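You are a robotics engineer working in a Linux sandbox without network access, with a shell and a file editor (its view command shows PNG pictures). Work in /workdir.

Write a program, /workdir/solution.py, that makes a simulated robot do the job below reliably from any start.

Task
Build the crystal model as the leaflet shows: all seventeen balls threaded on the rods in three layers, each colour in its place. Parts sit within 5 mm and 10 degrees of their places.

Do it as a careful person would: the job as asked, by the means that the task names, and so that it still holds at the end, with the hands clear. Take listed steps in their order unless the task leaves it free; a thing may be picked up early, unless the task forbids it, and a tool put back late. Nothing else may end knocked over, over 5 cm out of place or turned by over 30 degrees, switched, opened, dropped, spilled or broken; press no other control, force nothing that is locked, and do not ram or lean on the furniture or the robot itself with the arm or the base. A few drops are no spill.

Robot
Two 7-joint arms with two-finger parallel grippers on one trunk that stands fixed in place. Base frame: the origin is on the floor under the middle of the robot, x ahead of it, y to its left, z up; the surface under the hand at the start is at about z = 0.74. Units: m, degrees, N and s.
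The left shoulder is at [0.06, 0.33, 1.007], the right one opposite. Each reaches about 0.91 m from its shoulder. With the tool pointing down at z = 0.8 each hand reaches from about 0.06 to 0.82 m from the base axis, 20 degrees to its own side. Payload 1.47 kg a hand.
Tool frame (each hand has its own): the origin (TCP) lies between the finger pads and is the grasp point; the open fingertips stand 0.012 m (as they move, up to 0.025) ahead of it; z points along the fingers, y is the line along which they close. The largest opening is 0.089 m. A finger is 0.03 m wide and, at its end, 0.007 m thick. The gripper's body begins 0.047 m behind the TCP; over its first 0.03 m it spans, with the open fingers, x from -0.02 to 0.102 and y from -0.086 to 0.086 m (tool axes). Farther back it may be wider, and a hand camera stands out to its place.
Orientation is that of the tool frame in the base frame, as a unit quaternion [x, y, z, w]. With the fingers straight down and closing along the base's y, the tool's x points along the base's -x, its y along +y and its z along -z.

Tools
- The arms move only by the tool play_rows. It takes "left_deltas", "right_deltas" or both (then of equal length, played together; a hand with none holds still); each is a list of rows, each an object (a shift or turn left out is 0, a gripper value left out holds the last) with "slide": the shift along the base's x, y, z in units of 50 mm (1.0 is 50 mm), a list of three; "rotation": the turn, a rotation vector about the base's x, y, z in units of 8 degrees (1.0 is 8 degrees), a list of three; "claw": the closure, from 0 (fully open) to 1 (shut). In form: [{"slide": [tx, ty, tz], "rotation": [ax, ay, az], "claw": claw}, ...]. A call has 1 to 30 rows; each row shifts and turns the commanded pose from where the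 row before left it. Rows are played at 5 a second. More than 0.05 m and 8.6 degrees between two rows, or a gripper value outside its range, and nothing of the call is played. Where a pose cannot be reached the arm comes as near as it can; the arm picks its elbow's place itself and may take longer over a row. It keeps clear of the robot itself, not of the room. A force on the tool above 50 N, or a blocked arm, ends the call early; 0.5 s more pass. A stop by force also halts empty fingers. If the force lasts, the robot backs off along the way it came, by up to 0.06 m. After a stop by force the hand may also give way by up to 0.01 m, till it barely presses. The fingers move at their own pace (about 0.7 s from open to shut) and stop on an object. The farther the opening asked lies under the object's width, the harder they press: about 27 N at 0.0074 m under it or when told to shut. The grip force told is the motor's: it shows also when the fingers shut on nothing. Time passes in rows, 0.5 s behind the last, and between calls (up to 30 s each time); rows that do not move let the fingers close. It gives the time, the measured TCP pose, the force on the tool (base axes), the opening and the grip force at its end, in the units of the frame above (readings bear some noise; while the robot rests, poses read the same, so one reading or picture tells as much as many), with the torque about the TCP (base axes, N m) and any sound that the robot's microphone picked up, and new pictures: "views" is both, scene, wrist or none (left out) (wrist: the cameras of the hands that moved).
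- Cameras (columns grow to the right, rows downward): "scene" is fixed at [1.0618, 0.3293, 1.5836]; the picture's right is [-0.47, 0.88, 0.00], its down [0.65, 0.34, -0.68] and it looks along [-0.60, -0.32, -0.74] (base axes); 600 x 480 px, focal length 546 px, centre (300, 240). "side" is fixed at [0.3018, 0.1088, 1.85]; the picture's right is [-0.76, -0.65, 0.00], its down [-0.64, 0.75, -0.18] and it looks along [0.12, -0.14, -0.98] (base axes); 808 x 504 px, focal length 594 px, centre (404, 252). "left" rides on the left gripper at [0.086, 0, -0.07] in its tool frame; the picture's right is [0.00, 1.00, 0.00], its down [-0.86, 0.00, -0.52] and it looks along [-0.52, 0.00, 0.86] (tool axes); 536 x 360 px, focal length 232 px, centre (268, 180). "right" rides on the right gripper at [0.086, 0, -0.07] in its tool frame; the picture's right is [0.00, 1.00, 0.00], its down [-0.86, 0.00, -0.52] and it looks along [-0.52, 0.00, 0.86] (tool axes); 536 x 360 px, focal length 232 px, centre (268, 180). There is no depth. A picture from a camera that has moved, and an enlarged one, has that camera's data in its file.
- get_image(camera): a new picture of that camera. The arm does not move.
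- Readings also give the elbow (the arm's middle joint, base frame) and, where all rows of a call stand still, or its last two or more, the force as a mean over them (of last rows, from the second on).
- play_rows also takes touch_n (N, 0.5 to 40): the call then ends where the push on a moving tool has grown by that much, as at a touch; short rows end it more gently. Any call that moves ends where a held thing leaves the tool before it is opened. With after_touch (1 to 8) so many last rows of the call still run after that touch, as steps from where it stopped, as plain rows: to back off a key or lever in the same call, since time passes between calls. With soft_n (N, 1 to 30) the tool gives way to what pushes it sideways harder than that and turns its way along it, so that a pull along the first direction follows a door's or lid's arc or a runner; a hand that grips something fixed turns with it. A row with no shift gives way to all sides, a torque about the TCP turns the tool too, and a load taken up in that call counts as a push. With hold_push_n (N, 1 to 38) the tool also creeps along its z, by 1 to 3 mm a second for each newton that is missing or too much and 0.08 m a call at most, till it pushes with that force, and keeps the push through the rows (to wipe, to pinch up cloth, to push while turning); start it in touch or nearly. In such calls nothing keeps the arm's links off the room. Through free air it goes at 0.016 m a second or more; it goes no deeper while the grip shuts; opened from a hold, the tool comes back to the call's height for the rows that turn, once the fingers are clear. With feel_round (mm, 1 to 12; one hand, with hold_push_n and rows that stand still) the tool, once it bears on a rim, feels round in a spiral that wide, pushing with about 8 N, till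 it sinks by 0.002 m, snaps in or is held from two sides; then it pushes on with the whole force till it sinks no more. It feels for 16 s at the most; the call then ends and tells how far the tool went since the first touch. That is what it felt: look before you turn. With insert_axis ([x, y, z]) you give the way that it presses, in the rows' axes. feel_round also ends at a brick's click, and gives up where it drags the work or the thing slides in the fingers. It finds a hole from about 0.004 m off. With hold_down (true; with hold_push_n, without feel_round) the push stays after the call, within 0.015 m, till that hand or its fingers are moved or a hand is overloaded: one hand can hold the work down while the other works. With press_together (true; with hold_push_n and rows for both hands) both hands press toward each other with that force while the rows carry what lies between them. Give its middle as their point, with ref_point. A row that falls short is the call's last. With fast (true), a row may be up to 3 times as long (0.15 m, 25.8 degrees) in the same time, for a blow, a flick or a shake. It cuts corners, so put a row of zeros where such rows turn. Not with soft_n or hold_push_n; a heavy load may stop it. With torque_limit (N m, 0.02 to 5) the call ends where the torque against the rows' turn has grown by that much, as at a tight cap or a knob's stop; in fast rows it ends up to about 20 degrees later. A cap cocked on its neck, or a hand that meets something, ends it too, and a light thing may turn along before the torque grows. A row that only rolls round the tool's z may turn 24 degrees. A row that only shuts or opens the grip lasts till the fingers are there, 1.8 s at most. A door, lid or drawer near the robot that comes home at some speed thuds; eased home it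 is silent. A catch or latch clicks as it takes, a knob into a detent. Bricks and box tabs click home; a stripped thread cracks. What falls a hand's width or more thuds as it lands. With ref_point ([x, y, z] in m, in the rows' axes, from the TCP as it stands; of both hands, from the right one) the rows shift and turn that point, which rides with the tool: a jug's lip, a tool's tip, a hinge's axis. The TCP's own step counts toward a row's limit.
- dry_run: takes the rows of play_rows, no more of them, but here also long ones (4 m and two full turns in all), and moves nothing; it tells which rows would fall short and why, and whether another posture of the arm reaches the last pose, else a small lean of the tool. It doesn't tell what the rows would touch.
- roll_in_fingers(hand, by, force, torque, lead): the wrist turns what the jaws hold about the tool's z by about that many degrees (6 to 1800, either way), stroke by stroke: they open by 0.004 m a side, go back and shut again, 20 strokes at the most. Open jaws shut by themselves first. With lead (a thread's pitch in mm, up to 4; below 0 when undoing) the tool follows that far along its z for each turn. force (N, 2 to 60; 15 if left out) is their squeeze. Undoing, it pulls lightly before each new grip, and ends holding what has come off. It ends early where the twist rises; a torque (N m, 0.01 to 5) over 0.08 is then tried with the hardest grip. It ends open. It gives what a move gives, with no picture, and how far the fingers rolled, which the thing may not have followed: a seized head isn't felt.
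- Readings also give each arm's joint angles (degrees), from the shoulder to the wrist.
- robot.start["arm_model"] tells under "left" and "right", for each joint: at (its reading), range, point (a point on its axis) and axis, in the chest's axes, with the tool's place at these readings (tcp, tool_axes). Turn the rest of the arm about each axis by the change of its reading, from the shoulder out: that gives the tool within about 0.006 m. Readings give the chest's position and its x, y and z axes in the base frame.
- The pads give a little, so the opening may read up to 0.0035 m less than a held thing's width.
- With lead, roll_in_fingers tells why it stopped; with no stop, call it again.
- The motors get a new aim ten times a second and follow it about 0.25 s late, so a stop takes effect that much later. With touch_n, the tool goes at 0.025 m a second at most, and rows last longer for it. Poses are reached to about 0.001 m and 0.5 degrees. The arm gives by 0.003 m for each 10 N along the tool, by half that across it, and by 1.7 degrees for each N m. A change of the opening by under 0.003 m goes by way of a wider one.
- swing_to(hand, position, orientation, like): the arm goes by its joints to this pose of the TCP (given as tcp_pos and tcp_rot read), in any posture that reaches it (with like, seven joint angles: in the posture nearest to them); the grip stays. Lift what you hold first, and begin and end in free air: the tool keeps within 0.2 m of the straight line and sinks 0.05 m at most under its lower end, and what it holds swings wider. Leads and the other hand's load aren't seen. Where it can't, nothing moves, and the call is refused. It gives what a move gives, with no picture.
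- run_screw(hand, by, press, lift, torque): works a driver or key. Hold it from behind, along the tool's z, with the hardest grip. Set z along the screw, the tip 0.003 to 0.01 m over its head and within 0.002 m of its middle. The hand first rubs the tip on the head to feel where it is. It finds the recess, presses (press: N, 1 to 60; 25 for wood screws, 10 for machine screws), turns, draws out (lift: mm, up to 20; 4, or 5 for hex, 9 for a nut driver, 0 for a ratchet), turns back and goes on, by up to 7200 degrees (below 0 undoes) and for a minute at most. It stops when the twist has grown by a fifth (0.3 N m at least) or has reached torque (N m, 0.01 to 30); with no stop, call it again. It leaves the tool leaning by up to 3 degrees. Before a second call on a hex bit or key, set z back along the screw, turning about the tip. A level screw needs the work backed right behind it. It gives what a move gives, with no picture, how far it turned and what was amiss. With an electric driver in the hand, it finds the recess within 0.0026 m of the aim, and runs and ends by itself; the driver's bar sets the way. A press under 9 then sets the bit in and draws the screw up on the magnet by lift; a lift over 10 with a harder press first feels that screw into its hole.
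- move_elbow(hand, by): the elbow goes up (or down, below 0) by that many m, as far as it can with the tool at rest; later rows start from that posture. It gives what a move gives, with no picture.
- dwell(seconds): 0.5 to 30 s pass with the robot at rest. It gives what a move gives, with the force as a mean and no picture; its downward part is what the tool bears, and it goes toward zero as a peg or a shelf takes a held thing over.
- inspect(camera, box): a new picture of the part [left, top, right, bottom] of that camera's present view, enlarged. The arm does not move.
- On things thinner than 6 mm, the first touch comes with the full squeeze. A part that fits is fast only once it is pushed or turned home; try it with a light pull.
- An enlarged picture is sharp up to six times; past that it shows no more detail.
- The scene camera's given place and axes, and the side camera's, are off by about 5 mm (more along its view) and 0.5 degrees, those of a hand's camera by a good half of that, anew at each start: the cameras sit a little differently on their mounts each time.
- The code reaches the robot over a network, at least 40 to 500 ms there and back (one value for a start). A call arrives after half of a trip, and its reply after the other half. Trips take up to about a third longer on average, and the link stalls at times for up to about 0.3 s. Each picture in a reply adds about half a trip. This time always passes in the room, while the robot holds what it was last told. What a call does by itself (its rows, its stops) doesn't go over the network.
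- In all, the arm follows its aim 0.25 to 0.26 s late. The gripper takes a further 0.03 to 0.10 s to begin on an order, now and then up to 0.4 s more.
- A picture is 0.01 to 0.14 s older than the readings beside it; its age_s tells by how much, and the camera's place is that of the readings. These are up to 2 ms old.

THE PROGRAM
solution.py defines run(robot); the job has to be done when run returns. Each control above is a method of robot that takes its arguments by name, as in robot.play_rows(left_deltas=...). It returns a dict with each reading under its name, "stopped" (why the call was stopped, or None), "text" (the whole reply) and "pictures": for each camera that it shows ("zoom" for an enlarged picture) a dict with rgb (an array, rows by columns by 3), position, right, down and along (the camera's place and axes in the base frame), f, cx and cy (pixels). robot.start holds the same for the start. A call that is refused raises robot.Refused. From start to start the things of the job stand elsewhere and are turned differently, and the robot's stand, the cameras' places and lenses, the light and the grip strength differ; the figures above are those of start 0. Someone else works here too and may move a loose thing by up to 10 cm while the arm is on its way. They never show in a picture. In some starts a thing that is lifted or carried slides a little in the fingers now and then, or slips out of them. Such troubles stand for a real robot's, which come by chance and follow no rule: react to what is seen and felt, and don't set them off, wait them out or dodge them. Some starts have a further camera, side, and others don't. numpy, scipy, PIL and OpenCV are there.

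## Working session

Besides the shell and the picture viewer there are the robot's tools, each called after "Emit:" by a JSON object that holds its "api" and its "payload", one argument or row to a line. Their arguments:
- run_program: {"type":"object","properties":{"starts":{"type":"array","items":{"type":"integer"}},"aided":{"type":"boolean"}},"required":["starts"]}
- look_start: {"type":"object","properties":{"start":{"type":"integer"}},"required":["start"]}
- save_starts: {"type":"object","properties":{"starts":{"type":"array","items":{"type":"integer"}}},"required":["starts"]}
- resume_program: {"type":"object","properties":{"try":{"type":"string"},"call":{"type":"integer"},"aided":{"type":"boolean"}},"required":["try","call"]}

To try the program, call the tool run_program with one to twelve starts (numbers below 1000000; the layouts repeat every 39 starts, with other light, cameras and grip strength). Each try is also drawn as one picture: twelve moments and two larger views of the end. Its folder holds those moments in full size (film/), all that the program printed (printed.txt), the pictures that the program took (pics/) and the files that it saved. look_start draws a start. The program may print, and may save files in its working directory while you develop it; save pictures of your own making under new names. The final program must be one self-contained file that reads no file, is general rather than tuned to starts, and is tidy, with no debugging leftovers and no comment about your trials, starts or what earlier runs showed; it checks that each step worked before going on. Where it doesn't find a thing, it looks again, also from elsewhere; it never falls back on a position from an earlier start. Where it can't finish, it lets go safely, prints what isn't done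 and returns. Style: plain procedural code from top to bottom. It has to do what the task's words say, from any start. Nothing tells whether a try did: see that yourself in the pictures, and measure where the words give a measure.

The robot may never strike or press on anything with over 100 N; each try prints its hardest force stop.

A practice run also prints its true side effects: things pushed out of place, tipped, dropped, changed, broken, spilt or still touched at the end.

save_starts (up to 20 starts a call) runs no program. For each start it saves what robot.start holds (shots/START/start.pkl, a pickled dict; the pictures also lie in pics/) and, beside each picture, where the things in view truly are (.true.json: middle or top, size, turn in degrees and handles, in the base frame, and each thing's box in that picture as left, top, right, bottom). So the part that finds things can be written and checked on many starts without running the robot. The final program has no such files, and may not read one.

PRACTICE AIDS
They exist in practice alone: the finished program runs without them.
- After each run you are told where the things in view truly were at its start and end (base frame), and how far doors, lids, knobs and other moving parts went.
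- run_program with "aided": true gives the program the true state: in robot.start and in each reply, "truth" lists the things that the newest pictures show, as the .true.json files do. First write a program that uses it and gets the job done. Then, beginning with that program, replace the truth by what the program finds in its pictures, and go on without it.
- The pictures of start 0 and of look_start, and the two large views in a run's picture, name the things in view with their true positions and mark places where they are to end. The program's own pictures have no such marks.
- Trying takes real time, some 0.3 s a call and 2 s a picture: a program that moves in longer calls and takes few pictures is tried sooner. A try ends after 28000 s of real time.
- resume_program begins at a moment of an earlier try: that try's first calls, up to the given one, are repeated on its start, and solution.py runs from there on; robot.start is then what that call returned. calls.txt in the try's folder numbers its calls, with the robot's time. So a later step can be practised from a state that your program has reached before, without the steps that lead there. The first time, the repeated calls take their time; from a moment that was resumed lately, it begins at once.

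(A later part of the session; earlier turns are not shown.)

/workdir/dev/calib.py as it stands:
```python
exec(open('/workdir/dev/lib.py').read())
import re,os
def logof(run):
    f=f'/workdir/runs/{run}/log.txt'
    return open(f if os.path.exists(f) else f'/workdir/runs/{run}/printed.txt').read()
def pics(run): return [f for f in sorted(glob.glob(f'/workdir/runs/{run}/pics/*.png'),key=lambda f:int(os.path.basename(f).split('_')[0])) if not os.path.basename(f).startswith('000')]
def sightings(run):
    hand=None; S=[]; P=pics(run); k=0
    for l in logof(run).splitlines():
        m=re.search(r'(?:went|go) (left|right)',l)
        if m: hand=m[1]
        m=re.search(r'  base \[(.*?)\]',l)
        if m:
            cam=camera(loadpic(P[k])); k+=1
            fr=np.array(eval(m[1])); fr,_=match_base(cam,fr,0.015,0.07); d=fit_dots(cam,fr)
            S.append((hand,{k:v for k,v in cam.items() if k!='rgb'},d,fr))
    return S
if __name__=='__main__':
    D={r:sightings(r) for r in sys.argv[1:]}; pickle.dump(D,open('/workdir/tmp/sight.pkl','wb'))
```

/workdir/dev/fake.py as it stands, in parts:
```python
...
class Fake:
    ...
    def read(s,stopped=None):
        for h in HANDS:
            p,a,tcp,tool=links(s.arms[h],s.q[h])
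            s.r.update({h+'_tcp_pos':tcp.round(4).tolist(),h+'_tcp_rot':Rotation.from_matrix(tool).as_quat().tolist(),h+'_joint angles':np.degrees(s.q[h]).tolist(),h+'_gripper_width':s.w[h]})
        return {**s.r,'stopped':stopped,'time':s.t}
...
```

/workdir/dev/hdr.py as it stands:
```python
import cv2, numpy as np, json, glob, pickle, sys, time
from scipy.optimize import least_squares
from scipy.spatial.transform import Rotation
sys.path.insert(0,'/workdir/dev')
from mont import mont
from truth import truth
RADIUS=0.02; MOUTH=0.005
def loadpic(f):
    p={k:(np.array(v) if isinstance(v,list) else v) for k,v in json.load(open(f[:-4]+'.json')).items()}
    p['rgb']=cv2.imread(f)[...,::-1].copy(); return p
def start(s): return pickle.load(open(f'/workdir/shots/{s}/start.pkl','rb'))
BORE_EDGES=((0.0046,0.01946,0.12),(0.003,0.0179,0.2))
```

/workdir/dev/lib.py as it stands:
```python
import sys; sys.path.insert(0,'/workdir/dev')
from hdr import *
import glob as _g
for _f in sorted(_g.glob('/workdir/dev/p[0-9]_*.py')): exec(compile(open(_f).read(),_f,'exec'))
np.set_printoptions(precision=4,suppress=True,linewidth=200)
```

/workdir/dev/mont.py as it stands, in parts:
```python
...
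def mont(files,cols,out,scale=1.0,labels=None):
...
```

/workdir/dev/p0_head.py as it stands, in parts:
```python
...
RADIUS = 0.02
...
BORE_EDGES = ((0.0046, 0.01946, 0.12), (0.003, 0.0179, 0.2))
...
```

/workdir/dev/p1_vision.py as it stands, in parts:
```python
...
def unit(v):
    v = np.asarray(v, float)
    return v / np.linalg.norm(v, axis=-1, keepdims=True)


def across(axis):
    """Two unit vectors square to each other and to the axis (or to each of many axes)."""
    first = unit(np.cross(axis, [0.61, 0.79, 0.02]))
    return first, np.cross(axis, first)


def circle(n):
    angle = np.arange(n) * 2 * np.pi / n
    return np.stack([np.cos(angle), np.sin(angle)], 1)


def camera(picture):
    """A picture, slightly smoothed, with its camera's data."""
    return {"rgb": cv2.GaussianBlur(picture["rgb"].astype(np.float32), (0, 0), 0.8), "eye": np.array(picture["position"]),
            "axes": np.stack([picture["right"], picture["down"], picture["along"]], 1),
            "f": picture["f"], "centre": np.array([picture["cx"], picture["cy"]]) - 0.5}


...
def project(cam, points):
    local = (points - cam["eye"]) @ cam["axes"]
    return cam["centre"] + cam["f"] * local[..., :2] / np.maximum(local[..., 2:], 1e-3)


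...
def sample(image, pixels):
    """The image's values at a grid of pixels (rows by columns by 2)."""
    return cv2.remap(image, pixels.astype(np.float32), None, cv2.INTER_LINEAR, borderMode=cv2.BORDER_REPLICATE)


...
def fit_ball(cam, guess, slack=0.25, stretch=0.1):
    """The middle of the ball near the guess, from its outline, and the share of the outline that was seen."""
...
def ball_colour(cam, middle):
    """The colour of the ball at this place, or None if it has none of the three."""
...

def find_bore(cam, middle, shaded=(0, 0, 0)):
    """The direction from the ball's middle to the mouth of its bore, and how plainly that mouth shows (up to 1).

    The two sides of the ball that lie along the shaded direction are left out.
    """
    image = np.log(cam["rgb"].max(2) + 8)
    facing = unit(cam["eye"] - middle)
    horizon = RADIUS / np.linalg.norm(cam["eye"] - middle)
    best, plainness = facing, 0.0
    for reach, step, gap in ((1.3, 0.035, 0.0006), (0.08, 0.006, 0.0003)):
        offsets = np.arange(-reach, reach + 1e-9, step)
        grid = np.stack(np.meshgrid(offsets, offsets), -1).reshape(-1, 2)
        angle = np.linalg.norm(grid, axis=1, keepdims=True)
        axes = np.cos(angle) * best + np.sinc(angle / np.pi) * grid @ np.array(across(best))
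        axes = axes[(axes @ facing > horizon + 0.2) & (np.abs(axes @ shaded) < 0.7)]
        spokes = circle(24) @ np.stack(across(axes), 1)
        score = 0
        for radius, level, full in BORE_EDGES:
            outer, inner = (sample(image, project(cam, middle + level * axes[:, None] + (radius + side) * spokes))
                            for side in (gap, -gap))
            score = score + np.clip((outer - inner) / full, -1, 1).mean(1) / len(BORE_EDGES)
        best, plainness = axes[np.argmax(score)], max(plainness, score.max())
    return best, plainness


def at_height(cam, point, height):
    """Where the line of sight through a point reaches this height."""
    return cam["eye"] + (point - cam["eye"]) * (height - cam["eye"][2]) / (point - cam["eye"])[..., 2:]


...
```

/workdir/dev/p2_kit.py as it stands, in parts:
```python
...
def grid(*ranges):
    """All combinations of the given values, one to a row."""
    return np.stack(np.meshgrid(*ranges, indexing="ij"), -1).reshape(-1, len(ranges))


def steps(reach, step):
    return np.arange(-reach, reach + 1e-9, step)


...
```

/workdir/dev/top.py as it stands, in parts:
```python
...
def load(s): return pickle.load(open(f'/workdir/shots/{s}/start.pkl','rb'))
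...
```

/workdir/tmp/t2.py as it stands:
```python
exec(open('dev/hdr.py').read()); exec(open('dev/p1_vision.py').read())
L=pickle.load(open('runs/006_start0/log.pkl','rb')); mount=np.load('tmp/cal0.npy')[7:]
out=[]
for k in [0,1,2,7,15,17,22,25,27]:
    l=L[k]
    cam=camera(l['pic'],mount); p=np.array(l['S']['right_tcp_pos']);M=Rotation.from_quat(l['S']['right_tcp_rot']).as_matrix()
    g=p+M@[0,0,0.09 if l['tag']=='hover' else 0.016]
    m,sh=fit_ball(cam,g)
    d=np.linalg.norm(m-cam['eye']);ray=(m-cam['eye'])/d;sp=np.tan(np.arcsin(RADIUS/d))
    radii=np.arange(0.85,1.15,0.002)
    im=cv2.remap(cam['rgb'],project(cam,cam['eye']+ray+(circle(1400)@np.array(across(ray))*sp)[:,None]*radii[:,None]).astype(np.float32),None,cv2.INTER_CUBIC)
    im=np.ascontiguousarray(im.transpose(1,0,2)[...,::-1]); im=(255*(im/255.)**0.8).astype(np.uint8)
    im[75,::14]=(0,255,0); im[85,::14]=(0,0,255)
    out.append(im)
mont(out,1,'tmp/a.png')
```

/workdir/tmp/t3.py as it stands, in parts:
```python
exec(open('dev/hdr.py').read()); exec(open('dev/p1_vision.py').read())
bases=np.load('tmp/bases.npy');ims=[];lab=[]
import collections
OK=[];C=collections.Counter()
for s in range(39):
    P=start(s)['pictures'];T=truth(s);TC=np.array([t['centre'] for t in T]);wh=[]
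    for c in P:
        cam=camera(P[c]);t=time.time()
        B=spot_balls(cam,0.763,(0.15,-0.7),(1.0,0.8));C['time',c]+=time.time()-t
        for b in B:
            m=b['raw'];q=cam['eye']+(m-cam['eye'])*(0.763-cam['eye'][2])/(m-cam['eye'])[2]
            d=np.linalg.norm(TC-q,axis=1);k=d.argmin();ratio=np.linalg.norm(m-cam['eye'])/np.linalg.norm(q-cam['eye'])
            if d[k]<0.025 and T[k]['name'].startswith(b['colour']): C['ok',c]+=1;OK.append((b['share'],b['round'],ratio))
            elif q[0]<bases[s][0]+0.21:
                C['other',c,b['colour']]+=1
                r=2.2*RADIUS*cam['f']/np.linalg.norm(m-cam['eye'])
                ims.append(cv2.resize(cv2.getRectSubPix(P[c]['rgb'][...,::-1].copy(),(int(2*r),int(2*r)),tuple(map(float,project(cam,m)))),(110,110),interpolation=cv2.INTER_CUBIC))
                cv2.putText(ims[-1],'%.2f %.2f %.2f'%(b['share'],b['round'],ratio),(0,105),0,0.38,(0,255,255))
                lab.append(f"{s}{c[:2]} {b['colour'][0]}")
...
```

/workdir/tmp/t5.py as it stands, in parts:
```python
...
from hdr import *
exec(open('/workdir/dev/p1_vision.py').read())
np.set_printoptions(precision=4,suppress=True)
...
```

```bash
cd /workdir && python3 - <<'EOF'
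exec(open('/workdir/dev/calib.py').read().split("if __name__")[0])
A=pics('010_start70')[-4:]+pics('010_start53')[-4:]
mont(A,4,'/workdir/tmp/a.png',0.7,[os.path.basename(a) for a in A])
for f,m in zip(A,[(0.352,0.4115,0.7601)]*4+[(0.4124,0.1215,0.7592)]*4):
    c=camera(loadpic(f)); b,sh=fit_ball(c,np.array(m),0.4,0.1); bo,p=find_bore(c,b); print(os.path.basename(f),b.round(4),round(sh,2),bo.round(2),round(p,2),round(unit(c['eye']-b)@bo,2))
EOF
for r in 70 53; do grep -E "STOP|put down|False|SEARCH|FAILED" runs/010_start$r/printed.txt | cut -c1-200 | head -24; echo; done
```

```text
503_zoom.png [0.3515 0.4126 0.7583] 0.92 [-0.01 -0.98  0.22] 0.32 0.44
505_left.png [0.3491 0.41   0.7551] 0.94 [ 0.62 -0.33  0.71] 0.96 0.64
507_left.png [0.3499 0.4135 0.7565] 0.83 [ 0.34 -0.27  0.9 ] 0.31 0.96
508_zoom.png [0.3515 0.4127 0.7584] 0.9 [ 0.57 -0.21  0.8 ] 0.33 1.0
587_zoom.png [0.4101 0.1245 0.7577] 0.78 [ 0.32 -0.19  0.93] 0.37 0.97
589_right.png [0.407  0.1179 0.7535] 0.81 [ 0.34 -0.27  0.9 ] 0.85 0.75
591_right.png [0.4078 0.1266 0.7538] 0.67 [ 0.31 -0.18  0.93] 0.64 0.97
592_zoom.png [0.41   0.1245 0.7578] 0.81 [ 0.37 -0.11  0.92] 0.37 0.96
  67.2 p0 put down
  76.2 p0     STOP left stopped in row 11 (left hand): TOUCH at [0.6217, 0.361, 0.7836, 0.0, -0.0, 183.0] aim [0.622, 0.3604, 0.7807, 0.0, 0.0, 183.0] F [-0.6, 0.5, -0.1] w 0.0393
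 118.9 p0   look False ('blue', [0.6887, 0.0099, 0.7681], [0.0, 0.0, 1.0], (0.84), 1)
 400.9 p0 put down
 408.5 p0     STOP left stopped in row 10 (left hand): TOUCH at [0.5511, 0.3603, 0.7805, -2.0, 20.0, 173.0] aim [0.5508, 0.3602, 0.7774, -2.0, 20.0, 174.0] F [-0.4, 0.3, 0.9] w 0.0392

 209.0 p0     STOP left stopped in row 6 (left hand): TOUCH at [0.5812, 0.0268, 0.8985, 1.0, 1.0, 90.0] aim [0.5809, 0.0269, 0.8934, 1.0, 1.0, 90.0] F [0.0, -0.1, 0.0] w 0.0397
 297.3 p0 put down
 308.6 p0     STOP left stopped in row 10 (left hand): TOUCH at [0.5456, 0.2513, 0.7807, -27.0, 8.0, 89.0] aim [0.5457, 0.2512, 0.7777, -27.0, 8.0, 89.0] F [0.3, 0.6, 0.2] w 0.0392
 333.4 p0     STOP left stopped in row 7 (left hand): TOUCH at [0.5922, 0.0893, 0.9033, 1.0, -1.0, 86.0] aim [0.5924, 0.0897, 0.8978, 1.0, -0.0, 86.0] F [-1.0, 0.0, 0.7] w 0.0391
 378.4 p0   plan left FAILED best inf
 378.4 p0 threaded False
 378.4 p0 put down
 388.3 p0     STOP left stopped in row 10 (left hand): TOUCH at [0.5569, 0.3109, 0.7801, -2.0, 28.0, 177.0] aim [0.5567, 0.311, 0.7768, -2.0, 28.0, 178.0] F [0.7, 0.1, -0.6] w 0.039
 407.1 p0 put down
 416.6 p0     STOP left stopped in row 11 (left hand): TOUCH at [0.5526, 0.3094, 0.7769, -0.0, 28.0, 177.0] aim [0.5522, 0.3105, 0.7738, -0.0, 28.0, 178.0] F [-0.5, -0.4, -0.5] w 0.0399
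 527.2 p0   plan right FAILED best inf
 527.2 p0 threaded False
 527.2 p0 put down
 538.9 p0     STOP right stopped in row 10 (right hand): TOUCH at [0.4037, 0.1262, 0.7711, -13.0, -15.0, 152.0] aim [0.4033, 0.1248, 0.7682, -13.0, -15.0, 152.0] F [0.2, 0.7, 0.1] w 0.0386
```

View /workdir/tmp/a.png

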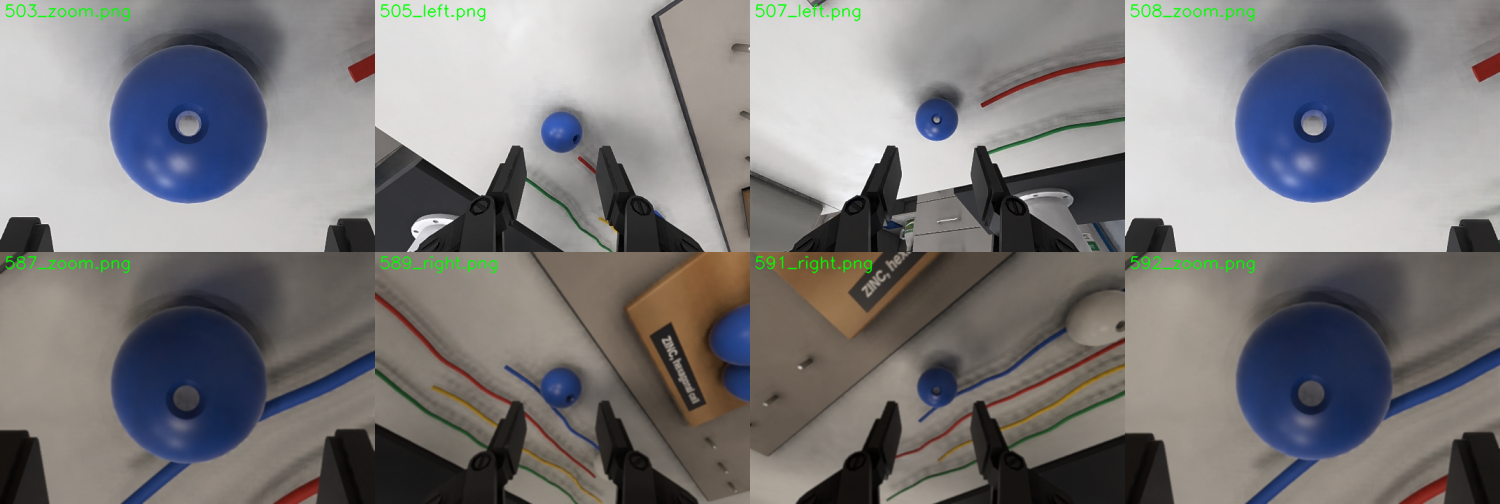

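```bash
cd /workdir && cat > dev/boreset.py <<'EOF'
exec(open('/workdir/dev/calib.py').read().split("if __name__")[0])
def ballzooms(run):
    out=[]
    for f in pics(run)[12:]:
        if 'zoom' not in f: continue
        j=json.load(open(f[:-4]+'.json'))
        if j['f']<450: continue
        cam=camera(loadpic(f)); z=RADIUS*cam['f']*1.6/180
        if z>0.22: continue
        g=cam['eye']+cam['axes']@np.append((np.array([267.5,179.5])-cam['centre'])/cam['f'],1)*z
        m,sh=fit_ball(cam,g,0.35,0.1)
        if sh>0.45: out.append((f,m))
    return out
if __name__=='__main__':
    pickle.dump(sum([ballzooms(r) for r in sys.argv[1:]],[]),open('/workdir/tmp/bz.pkl','wb'))
EOF
python3 dev/boreset.py 009_start0 010_start70 010_start53 010_start44 010_start64; cat > tmp/t.py <<'EOF'
exec(open('/workdir/dev/calib.py').read().split("if __name__")[0])
src=open('/workdir/dev/p1_vision.py').read(); i=src.index('def find_bore'); j=src.index('def at_height')
exec(src[i:j].replace('def find_bore','def fb2').replace('np.log(cam["rgb"].max(2) + 8)','np.log(cam["rgb"].max(2) - 0.8 * (ball_colour(cam, middle) != "white") * cam["rgb"].min(2) + 8)'))
R=[]
for f,m in pickle.load(open('/workdir/tmp/bz.pkl','rb')):
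    c=camera(loadpic(f)); sh=c['axes'][:,0] if np.linalg.norm(m-c['eye'])<0.135 else np.zeros(3)
    b1,p1=find_bore(c,m,sh); b2,p2=fb2(c,m,sh); R.append((f,p1,p2,np.degrees(np.arccos(min(1,b1@b2))),b2@unit(c['eye']-m),ball_colour(c,m),project(c,m+0.0195*b2)))
pickle.dump(R,open('/workdir/tmp/br.pkl','wb'))
print(len(R)); A=np.array([r[1:5] for r in R])
print(np.histogram(A[:,0],np.arange(0,1.01,0.1))[0],np.histogram(A[:,1],np.arange(0,1.01,0.1))[0])
ok=(A[:,0]>0.6)&(A[:,1]>0.6); print(np.percentile(A[ok,2],[50,90,99,100]))
S=sorted(R,key=lambda r:r[2]); S=[r for r in S if r[2]>0.25][:24]
ims=[]
for r in S:
    im=cv2.imread(r[0]); cv2.circle(im,tuple(int(x) for x in r[6]),34,(0,255,0),1); ims.append(im[30:330,118:418])
mont(ims,8,'/workdir/tmp/a.png',0.6,['%.2f %.2f %.2f'%(r[1],r[2],r[4]) for r in S])
EOF
python3 tmp/t.py
```

```text
255
[  0   6   2  61  12   4   7  25  32 106] [ 0  3  4  7 11 17 43 51 65 54]
[0.7495 1.3906 5.8013 6.8542]
```

View /workdir/tmp/a.png

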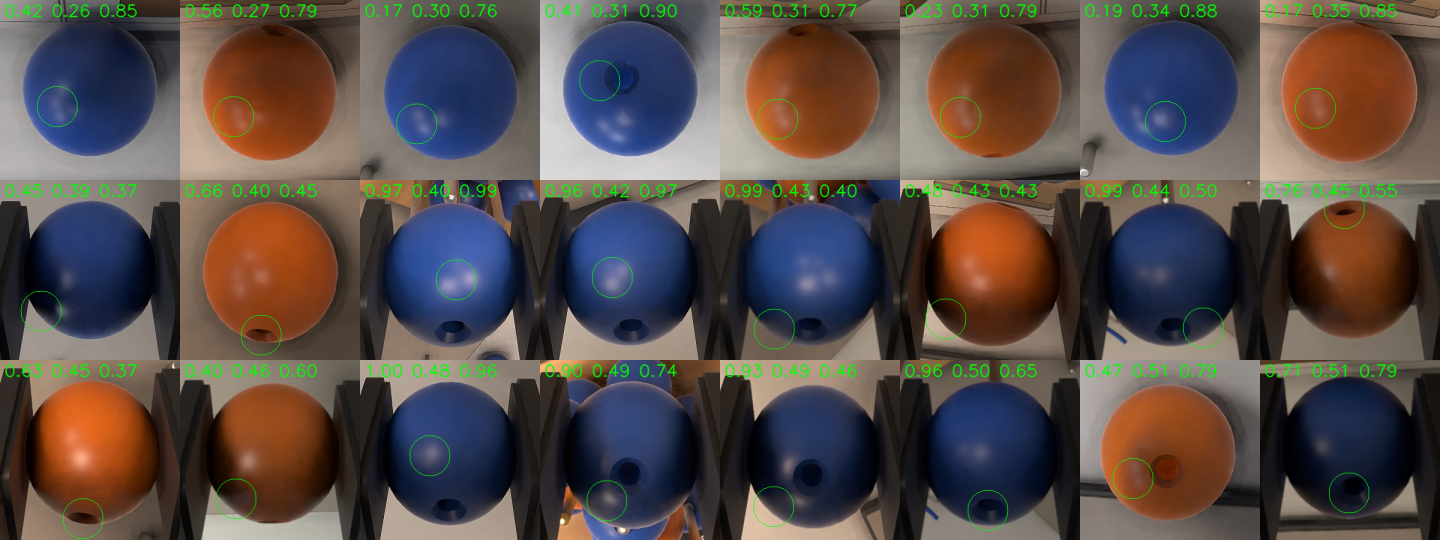

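```bash
cd /workdir && cat > tmp/t.py <<'EOF'
exec(open('/workdir/dev/calib.py').read().split("if __name__")[0])
def edge_directions(rgb, floor, blur=0):
    right, down = (cv2.Sobel(rgb, cv2.CV_32F, *order, scale=0.125) for order in ((1, 0), (0, 1)))
    energy = (right ** 2 + down ** 2).sum(2)
    field = np.dstack([(right**2-down**2).sum(2), 2*(right*down).sum(2), energy])
    if blur: field=cv2.GaussianBlur(field,(0,0),blur)
    return field[...,:2]/(field[...,2:]+floor*np.median(energy)+FL)
def fb2(cam, middle, shaded=(0, 0, 0)):
    image = np.sqrt(cam["rgb"]+8)*20
    image = image-cv2.GaussianBlur(image,(0,0),HP)
    facing = unit(cam["eye"] - middle)
    horizon = RADIUS / np.linalg.norm(cam["eye"] - middle)
    best, plainness = facing, 0.0
    for reach, step, blur in ((1.3, 0.03, 1.2), (0.08, 0.006, 0)):
        field=edge_directions(image,K,blur)
        g=grid(steps(reach,step),steps(reach,step))
        angle = np.linalg.norm(g, axis=1, keepdims=True)
        axes = np.cos(angle) * best + np.sinc(angle / np.pi) * g @ np.array(across(best))
        axes = axes[(axes @ facing > horizon + 0.2) & (np.abs(axes @ shaded) < 0.7)]
        spokes = circle(24) @ np.stack(across(axes), 1)
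        score = 0
        for radius, level, full in BORE_EDGES:
            px=project(cam, middle + level * axes[:, None] + radius * spokes)
            t=((np.roll(px,1,1)-np.roll(px,-1,1))@[1,1j])**2
            score = score - ((sample(field,px)@[1,1j])*t.conj()/np.abs(t)).real.mean(1)/2
        best, plainness = axes[np.argmax(score)], max(plainness, score.max())
    return best, plainness
HP,K,FL=map(float,sys.argv[1:4])
R=[]
for f,m in pickle.load(open('/workdir/tmp/bz.pkl','rb')):
    c=camera(loadpic(f)); sh=c['axes'][:,0] if np.linalg.norm(m-c['eye'])<0.135 else np.zeros(3)
    b1,p1=find_bore(c,m,sh); b2,p2=fb2(c,m,sh); R.append((f,p1,p2,np.degrees(np.arccos(min(1,b1@b2))),b2@unit(c['eye']-m),ball_colour(c,m),project(c,m+0.0195*b2)))
print(len(R)); A=np.array([r[1:5] for r in R])
print(np.histogram(A[:,0],np.arange(0,1.01,0.1))[0],np.histogram(A[:,1],np.arange(0,1.01,0.1))[0])
ok=(A[:,0]>0.6); print(np.percentile(A[ok,2],[50,90,99,100]),A[ok,1].min())
S=sorted(R,key=lambda r:r[2])[:32]
ims=[]
for r in S:
    im=cv2.imread(r[0]); cv2.circle(im,tuple(int(x) for x in r[6]),34,(0,255,0),1); ims.append(im[30:330,118:418])
mont(ims,8,'/workdir/tmp/%s.png'%sys.argv[4],0.6,['%.2f %.2f %.2f'%(r[1],r[2],r[4]) for r in S])
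EOF
python3 tmp/t.py 4 3 0.1 a > tmp/o1.txt & python3 tmp/t.py 2.5 2 0.02 b > tmp/o2.txt; wait; cat tmp/o1.txt tmp/o2.txt
```

```text
255
[  0   6   2  61  12   4   7  25  32 106] [ 0  0  4  6  3  4 42 72 60 64]
[1.0085 1.651  4.9339 7.8497] 0.5290492801574495
255
[  0   6   2  61  12   4   7  25  32 106] [ 0  0  6  5  2  3 23 76 82 58]
[1.0945 1.8978 4.3374 7.6945] 0.5623764279700944
```

View /workdir/tmp/b.png

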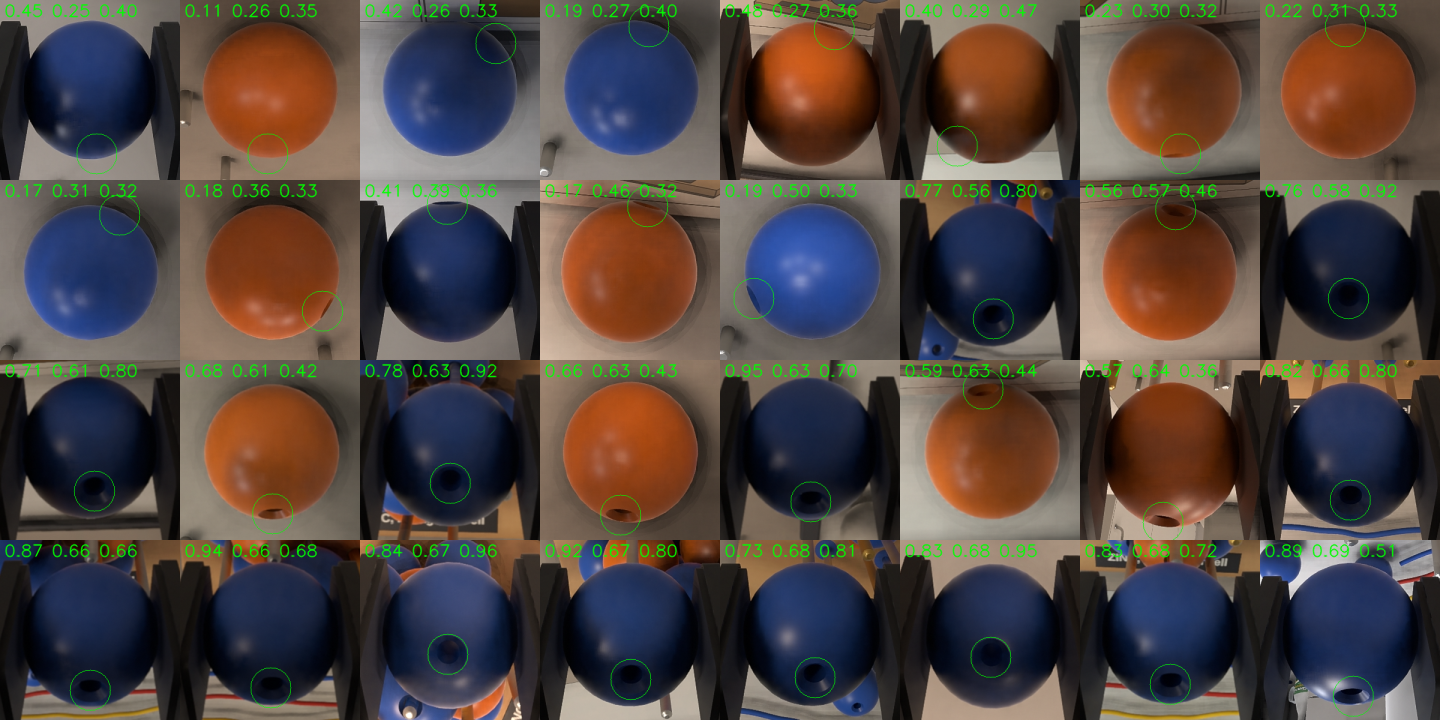

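```bash
cd /workdir && python3 - <<'EOF'
s=open('/workdir/tmp/t.py').read()
s=s[:s.index('R=[]')]+'''
ims=[];lab=[]
for f,m in pickle.load(open('/workdir/tmp/bz.pkl','rb')):
    c=camera(loadpic(f)); sh=c['axes'][:,0] if np.linalg.norm(m-c['eye'])<0.135 else np.zeros(3)
    b1,p1=find_bore(c,m,sh)
    if p1<0.6: continue
    b2,p2=fb2(c,m,sh); d=np.degrees(np.arccos(min(1,b1@b2)))
    if d>2.1:
        im=cv2.resize(((cv2.imread(f)/255.)**0.5*255).astype(np.uint8),None,fx=2,fy=2,interpolation=cv2.INTER_CUBIC)
        for b,col in ((b1,(0,0,255)),(b2,(0,255,0))):
            for r,l,_ in BORE_EDGES:
                for x,y in project(c,m+l*b+r*circle(16)@np.array(across(b))): cv2.circle(im,(int(2*x+1),int(2*y+1)),1,col,-1)
        x,y=(2*project(c,m+0.0195*b1)).astype(int); im=cv2.copyMakeBorder(im,90,90,90,90,0); ims.append(im[y:y+180,x:x+180]); lab.append('%.1f'%d)
mont(ims[:21],7,'/workdir/tmp/a.png',1,lab)
'''
open('/workdir/tmp/t2.py','w').write(s)
EOF
python3 tmp/t2.py 2.5 2 0.02 b
```

```text
(no output)
```

View /workdir/tmp/a.png

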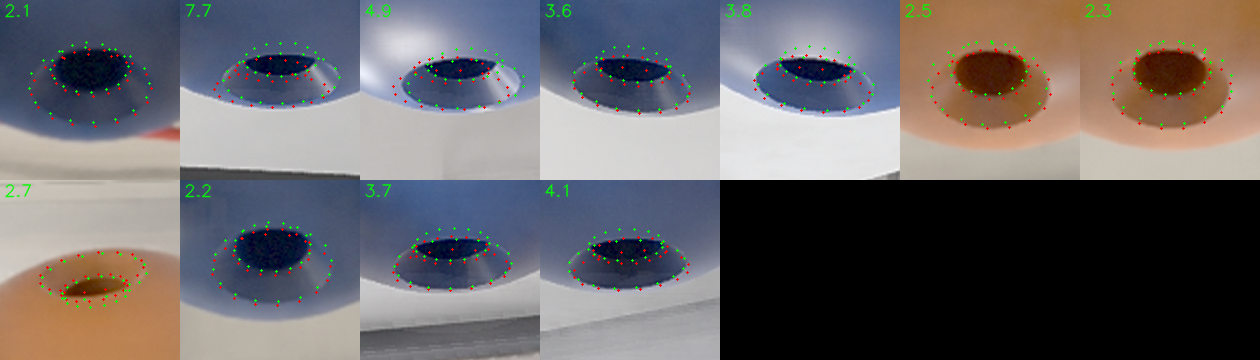

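```bash
cd /workdir && python3 - <<'EOF'
s=open('/workdir/tmp/t2.py').read()
i=s.index('def edge_directions'); j=s.index('HP,K,FL')
s=s[:i]+'''def edge_field(rgb, blur):
    right, down = (cv2.Sobel(rgb, cv2.CV_32F, *order, scale=0.125) for order in ((1, 0), (0, 1)))
    field = np.dstack([(right ** 2 - down ** 2).sum(2), 2 * (right * down).sum(2), (right ** 2 + down ** 2).sum(2)])
    return cv2.GaussianBlur(field, (0, 0), blur)
def fb2(cam, middle, shaded=(0, 0, 0)):
    image = np.sqrt(cam["rgb"] + 8) * 20
    image -= cv2.GaussianBlur(image, (0, 0), 2.5)
    facing = unit(cam["eye"] - middle)
    horizon = RADIUS / np.linalg.norm(cam["eye"] - middle)
    best, scores = facing, []
    for reach, step, blur, floor in ((1.3, 0.03, 1.2, 2), (0.1, 0.006, 0.5, K)):
        field = edge_field(image, blur)
        field = field[..., :2] / (field[..., 2:] + floor * (np.median(field[..., 2]) + 0.01))
        g=grid(steps(reach,step),steps(reach,step))
        angle = np.linalg.norm(g, axis=1, keepdims=True)
        axes = np.cos(angle) * best + np.sinc(angle / np.pi) * g @ np.array(across(best))
        axes = axes[(axes @ facing > horizon + 0.2) & (np.abs(axes @ shaded) < 0.7)]
        spokes = circle(24) @ np.stack(across(axes), 1)
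        score = total = 0
        for (radius, level, full), shown in zip(BORE_EDGES, (np.ones(spokes.shape[:2]), (axes[:, None] - spokes) @ facing > horizon)):
            px=project(cam, middle + level * axes[:, None] + radius * spokes)
            t=((np.roll(px,1,1)-np.roll(px,-1,1))@[1,1j])**2
            score = score - (((sample(field,px)@[1,1j])*t.conj()/np.abs(t)).real*shown).sum(1)
            total = total + shown.sum(1)
        best=axes[np.argmax(score/total)]; scores.append((score/total).max())
    return best, scores[0]
'''+s[j:]
s=s.replace("    if p1<0.6: continue\n","").replace("    if d>2.1:","    R.append((p1,p2,d))\n    if d>2.1 and p1>0.6:").replace("ims=[];","R=[];ims=[];")
s+="A=np.array(R); print(np.sort(A[:,1])[:24].round(2), np.percentile(A[A[:,0]>0.6,2],[50,90,99,100]))\n"
s=s.replace("'/workdir/tmp/a.png'","'/workdir/tmp/%s.png'%sys.argv[4]")
open('/workdir/tmp/t3.py','w').write(s)
EOF
python3 tmp/t3.py 2.5 30 0 a > tmp/o1.txt & python3 tmp/t3.py 2.5 8 0 b > tmp/o2.txt; wait; cat tmp/o1.txt tmp/o2.txt
```

```text
[0.28 0.29 0.29 0.3  0.3  0.31 0.32 0.32 0.38 0.44 0.48 0.52 0.54 0.54 0.54 0.55 0.56 0.57 0.58 0.59 0.6  0.6  0.6  0.61] [0.969  1.4634 4.6429 7.5404]
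[0.28 0.29 0.29 0.3  0.3  0.31 0.32 0.32 0.38 0.44 0.48 0.52 0.54 0.54 0.54 0.55 0.56 0.57 0.58 0.59 0.6  0.6  0.6  0.61] [1.0315 1.5754 4.7424 7.5404]
```

View /workdir/tmp/a.png

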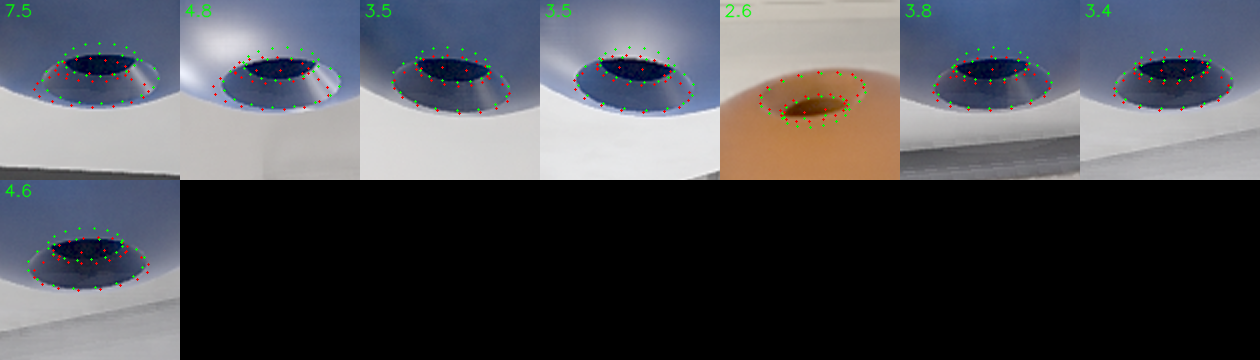

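```bash
cd /workdir && grep -B8 -m1 "put down" runs/010_start70/printed.txt | grep -E "choose|look|in hand|plan" | cut -c1-150; echo; awk '$1>270 && $1<440' runs/010_start53/printed.txt | grep -E "choose|look|in hand|put down|threaded|plan" | sed 's/ p0//; s/ best.*//; s/\.0,/,/g'| cut -c1-130
```

```text
  55.6 p0 choose ('blue', [0.7417, 0.0892, 0.7601], [0.0, 0.0, 1.0], (0.82), 0) left 0.8
  55.6 p0   plan left ([0.7396, 0.0892, 0.8261, 0.0, -24.0, 181.0], (2.3)) best 2.3
  60.7 p0   look True ('blue', [0.7425, 0.0887, 0.7601], None, (0.82), 1)
  60.7 p0   plan left ([0.7404, 0.0887, 0.8261, 0.0, -24.0, 181.0], (7.09)) best 7.09
  67.2 p0   in hand ('blue', [-5.0, -0.3, 16.6], None) was [-4.6, 0.0, 15.5] w 0.0393

 274.8 threaded True
 274.8 choose ('orange', [0.7361, 0.0041, 0.7592], [0, 0, 1.0], (0.8), 0) left 0.83
 274.8   plan left ([0.7341, 0.0043, 0.8252, -2, -24, 174.0], (2.33))
 279.2   look True ('orange', [0.7373, 0.0051, 0.7592], None, (0.8), 1)
 279.2   plan left ([0.7352, 0.005, 0.8252, 2, -24, 4.0], (5.86))
 286.8   look True ('orange', [0.7359, 0.0051, 0.7592], [-0.85, 0.09, 0.52], (0.8), 1)
 286.8   plan left ([0.7338, 0.0049, 0.8252, 2, -24, 4.0], (2.7))
 297.3   in hand ('orange', [3.3, 0.6, 18.2], None) was [4.6, -0, 15.5] w 0.0392
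 297.3 put down
 297.3   plan left ([0.5457, 0.2512, 0.8317, -27, 8, 89.0], (0.91))
 311.4 choose ('orange', [0.5428, 0.2402, 0.7662], [-0.04, -0.12, 0.99], 1, 0) left 0.51
 311.4   plan left ([0.5428, 0.2402, 0.8287, 0, 0, 79.0], (2.01))
 313.7   look True ('orange', [0.5429, 0.2439, 0.7672], [-0, -0, 1.0], 1, 1)
 313.7   plan left ([0.5429, 0.2439, 0.8327, 0, 0, 80.0], (1.58))
 322.3   in hand ('orange', [-0.4, 0.5, 17.0], [-0.02, -0.01, -1.0]) was [-0, 0, 15.5] w 0.0391
 322.3   plan left ([0.5924, 0.0897, 0.9199, 1, -0, 86.0], (0.09))
 326.3   in hand ('orange', [-0.4, 0.5, 17.0], [-0.02, -0.01, -1.0]) was [-0.4, 0.5, 17.0] w 0.0391
 336.3 threaded True
 336.3 choose ('orange', [0.5916, 0.4571, 0.7592], [0, 0, 1.0], (0.9), 0) left 0.58
 336.3   plan left ([0.5916, 0.4571, 0.8247, 0, 0, 113.0], (2.08))
 340.4   look True ('orange', [0.5915, 0.4574, 0.7592], [0.01, 0.01, 1.0], (0.9), 1)
 340.4   plan left ([0.5915, 0.4574, 0.8247, 0, 0, 113.0], (1.54))
 348.9   in hand ('orange', [-1, 0.6, 18.5], [-0.01, -0.03, -1.0]) was [-0, 0, 15.5] w 0.0391
 348.9   plan left ([0.5926, 0.0484, 0.9214, 1, -1, 112.0], (0.13))
 354.6   in hand ('orange', [-0.7, 0.6, 18.3], [-0.01, -0.03, -1.0]) was [-1, 0.6, 18.5] w 0.0391
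 364.9 threaded True
 364.9 choose ('orange', [0.7402, 0.1811, 0.7592], [0, 0, 1.0], (0.78), 0) left 1.03
 364.9   plan left ([0.7381, 0.1812, 0.8252, -1, -24, 178.0], (2.53))
 369.1   look True ('orange', [0.7407, 0.1815, 0.7592], [0.95, 0.22, 0.21], (0.78), 1)
 369.1   plan left ([0.7386, 0.1815, 0.8252, -1, -24, 178.0], (7.23))
 378.4   in hand ('orange', [-5.8, 0.5, 18.6], [-0.96, 0.12, -0.27]) was [-4.6, 0, 15.5] w 0.039
 378.4   plan left FAILED
 378.4 threaded False
 378.4 put down
 378.4   plan left ([0.5567, 0.311, 0.8308, -2, 28, 178.0], (4.13))
 391.2 choose ('orange', [0.5431, 0.3099, 0.7664], [-0.72, -0.06, 0.69], 1, 0) left 3.11
 391.2   plan left ([0.5427, 0.31, 0.8291, -0, -12, 178.0], (4.61))
 394.0   look True ('orange', [0.5477, 0.3118, 0.7672], [-0.67, 0, 0.74], 1, 1)
 394.0   plan left ([0.5474, 0.3118, 0.8299, -0, -12, 178.0], (3.98))
 407.1   in hand ('orange', [-3.3, 0.5, 13.8], None) was [-2.3, 0, 12.5] w 0.0399
 407.1 put down
 407.1   plan left ([0.5522, 0.3105, 0.8278, -0, 28, 178.0], (0.2))
 419.5 choose ('orange', [0.5432, 0.309, 0.7663], [-0.04, 0, 1.0], 1, 0) left 0.42
 419.5   plan left ([0.5432, 0.309, 0.8318, 0, 0, 178.0], (1.92))
 421.8   look True ('orange', [0.5456, 0.3099, 0.7672], [0.01, 0, 1.0], 1, 1)
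 421.8   plan left ([0.5456, 0.3099, 0.8327, 0, 0, 178.0], (1.52))
 434.6   in hand ('orange', [-1.7, 0.6, 16.6], [-0.01, 0, -1.0]) was [-0, 0, 15.5] w 0.0398
 434.6   plan left ([0.5583, 0.0707, 0.9195, -0, 1, 182.0], (0.09))
 439.2   in hand ('orange', [-1.6, 0.5, 16.6], [-0.01, 0.01, -1.0]) was [-1.7, 0.6, 16.6] w 0.0398
```

```bash
cd /workdir; ls; ls dev; wc -l dev/p*.py; cat dev/build.sh; cat dev/ed.py; cat dev/lib.py
```

```text
dev
pics
runs
shots
solution.py
start0
tmp
base.py
boreset.py
build.sh
calib.py
ed.py
fake.py
fakes.sh
hdr.py
kin.py
lib.py
mont.py
p0_head.py
p1_vision.py
p2_kit.py
p3_arm.py
p4_look.py
p5_task.py
top.py
trace.py
truth.py
   86 dev/p0_head.py
  181 dev/p1_vision.py
  116 dev/p2_kit.py
  320 dev/p3_arm.py
  182 dev/p4_look.py
  260 dev/p5_task.py
 1145 total
#!/bin/bash
cd /workdir
if [ "$1" = final ]; then cat dev/p[0-9]_*.py > solution.py; else cat dev/p[0-9]_*.py dev/trace.py > solution.py; fi
python3 -c "import ast,sys; ast.parse(open('/workdir/solution.py').read())" && wc -l solution.py
def sub(p,a,b,new):
    s=open(p).read(); i=s.index(a); j=s.index(b,i) if b else len(s); open(p,'w').write(s[:i]+new+s[j:])
def rep(p,a,b):
    s=open(p).read(); assert s.count(a)==1,(p,a,s.count(a)); open(p,'w').write(s.replace(a,b))
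P0,P1,P2,P3,P4,P5=['/workdir/dev/'+n for n in ('p0_head.py','p1_vision.py','p2_kit.py','p3_arm.py','p4_look.py','p5_task.py')]
TR='/workdir/dev/trace.py'; FK='/workdir/dev/fake.py'
import sys; sys.path.insert(0,'/workdir/dev')
from hdr import *
import glob as _g
for _f in sorted(_g.glob('/workdir/dev/p[0-9]_*.py')): exec(compile(open(_f).read(),_f,'exec'))
np.set_printoptions(precision=4,suppress=True,linewidth=200)
```

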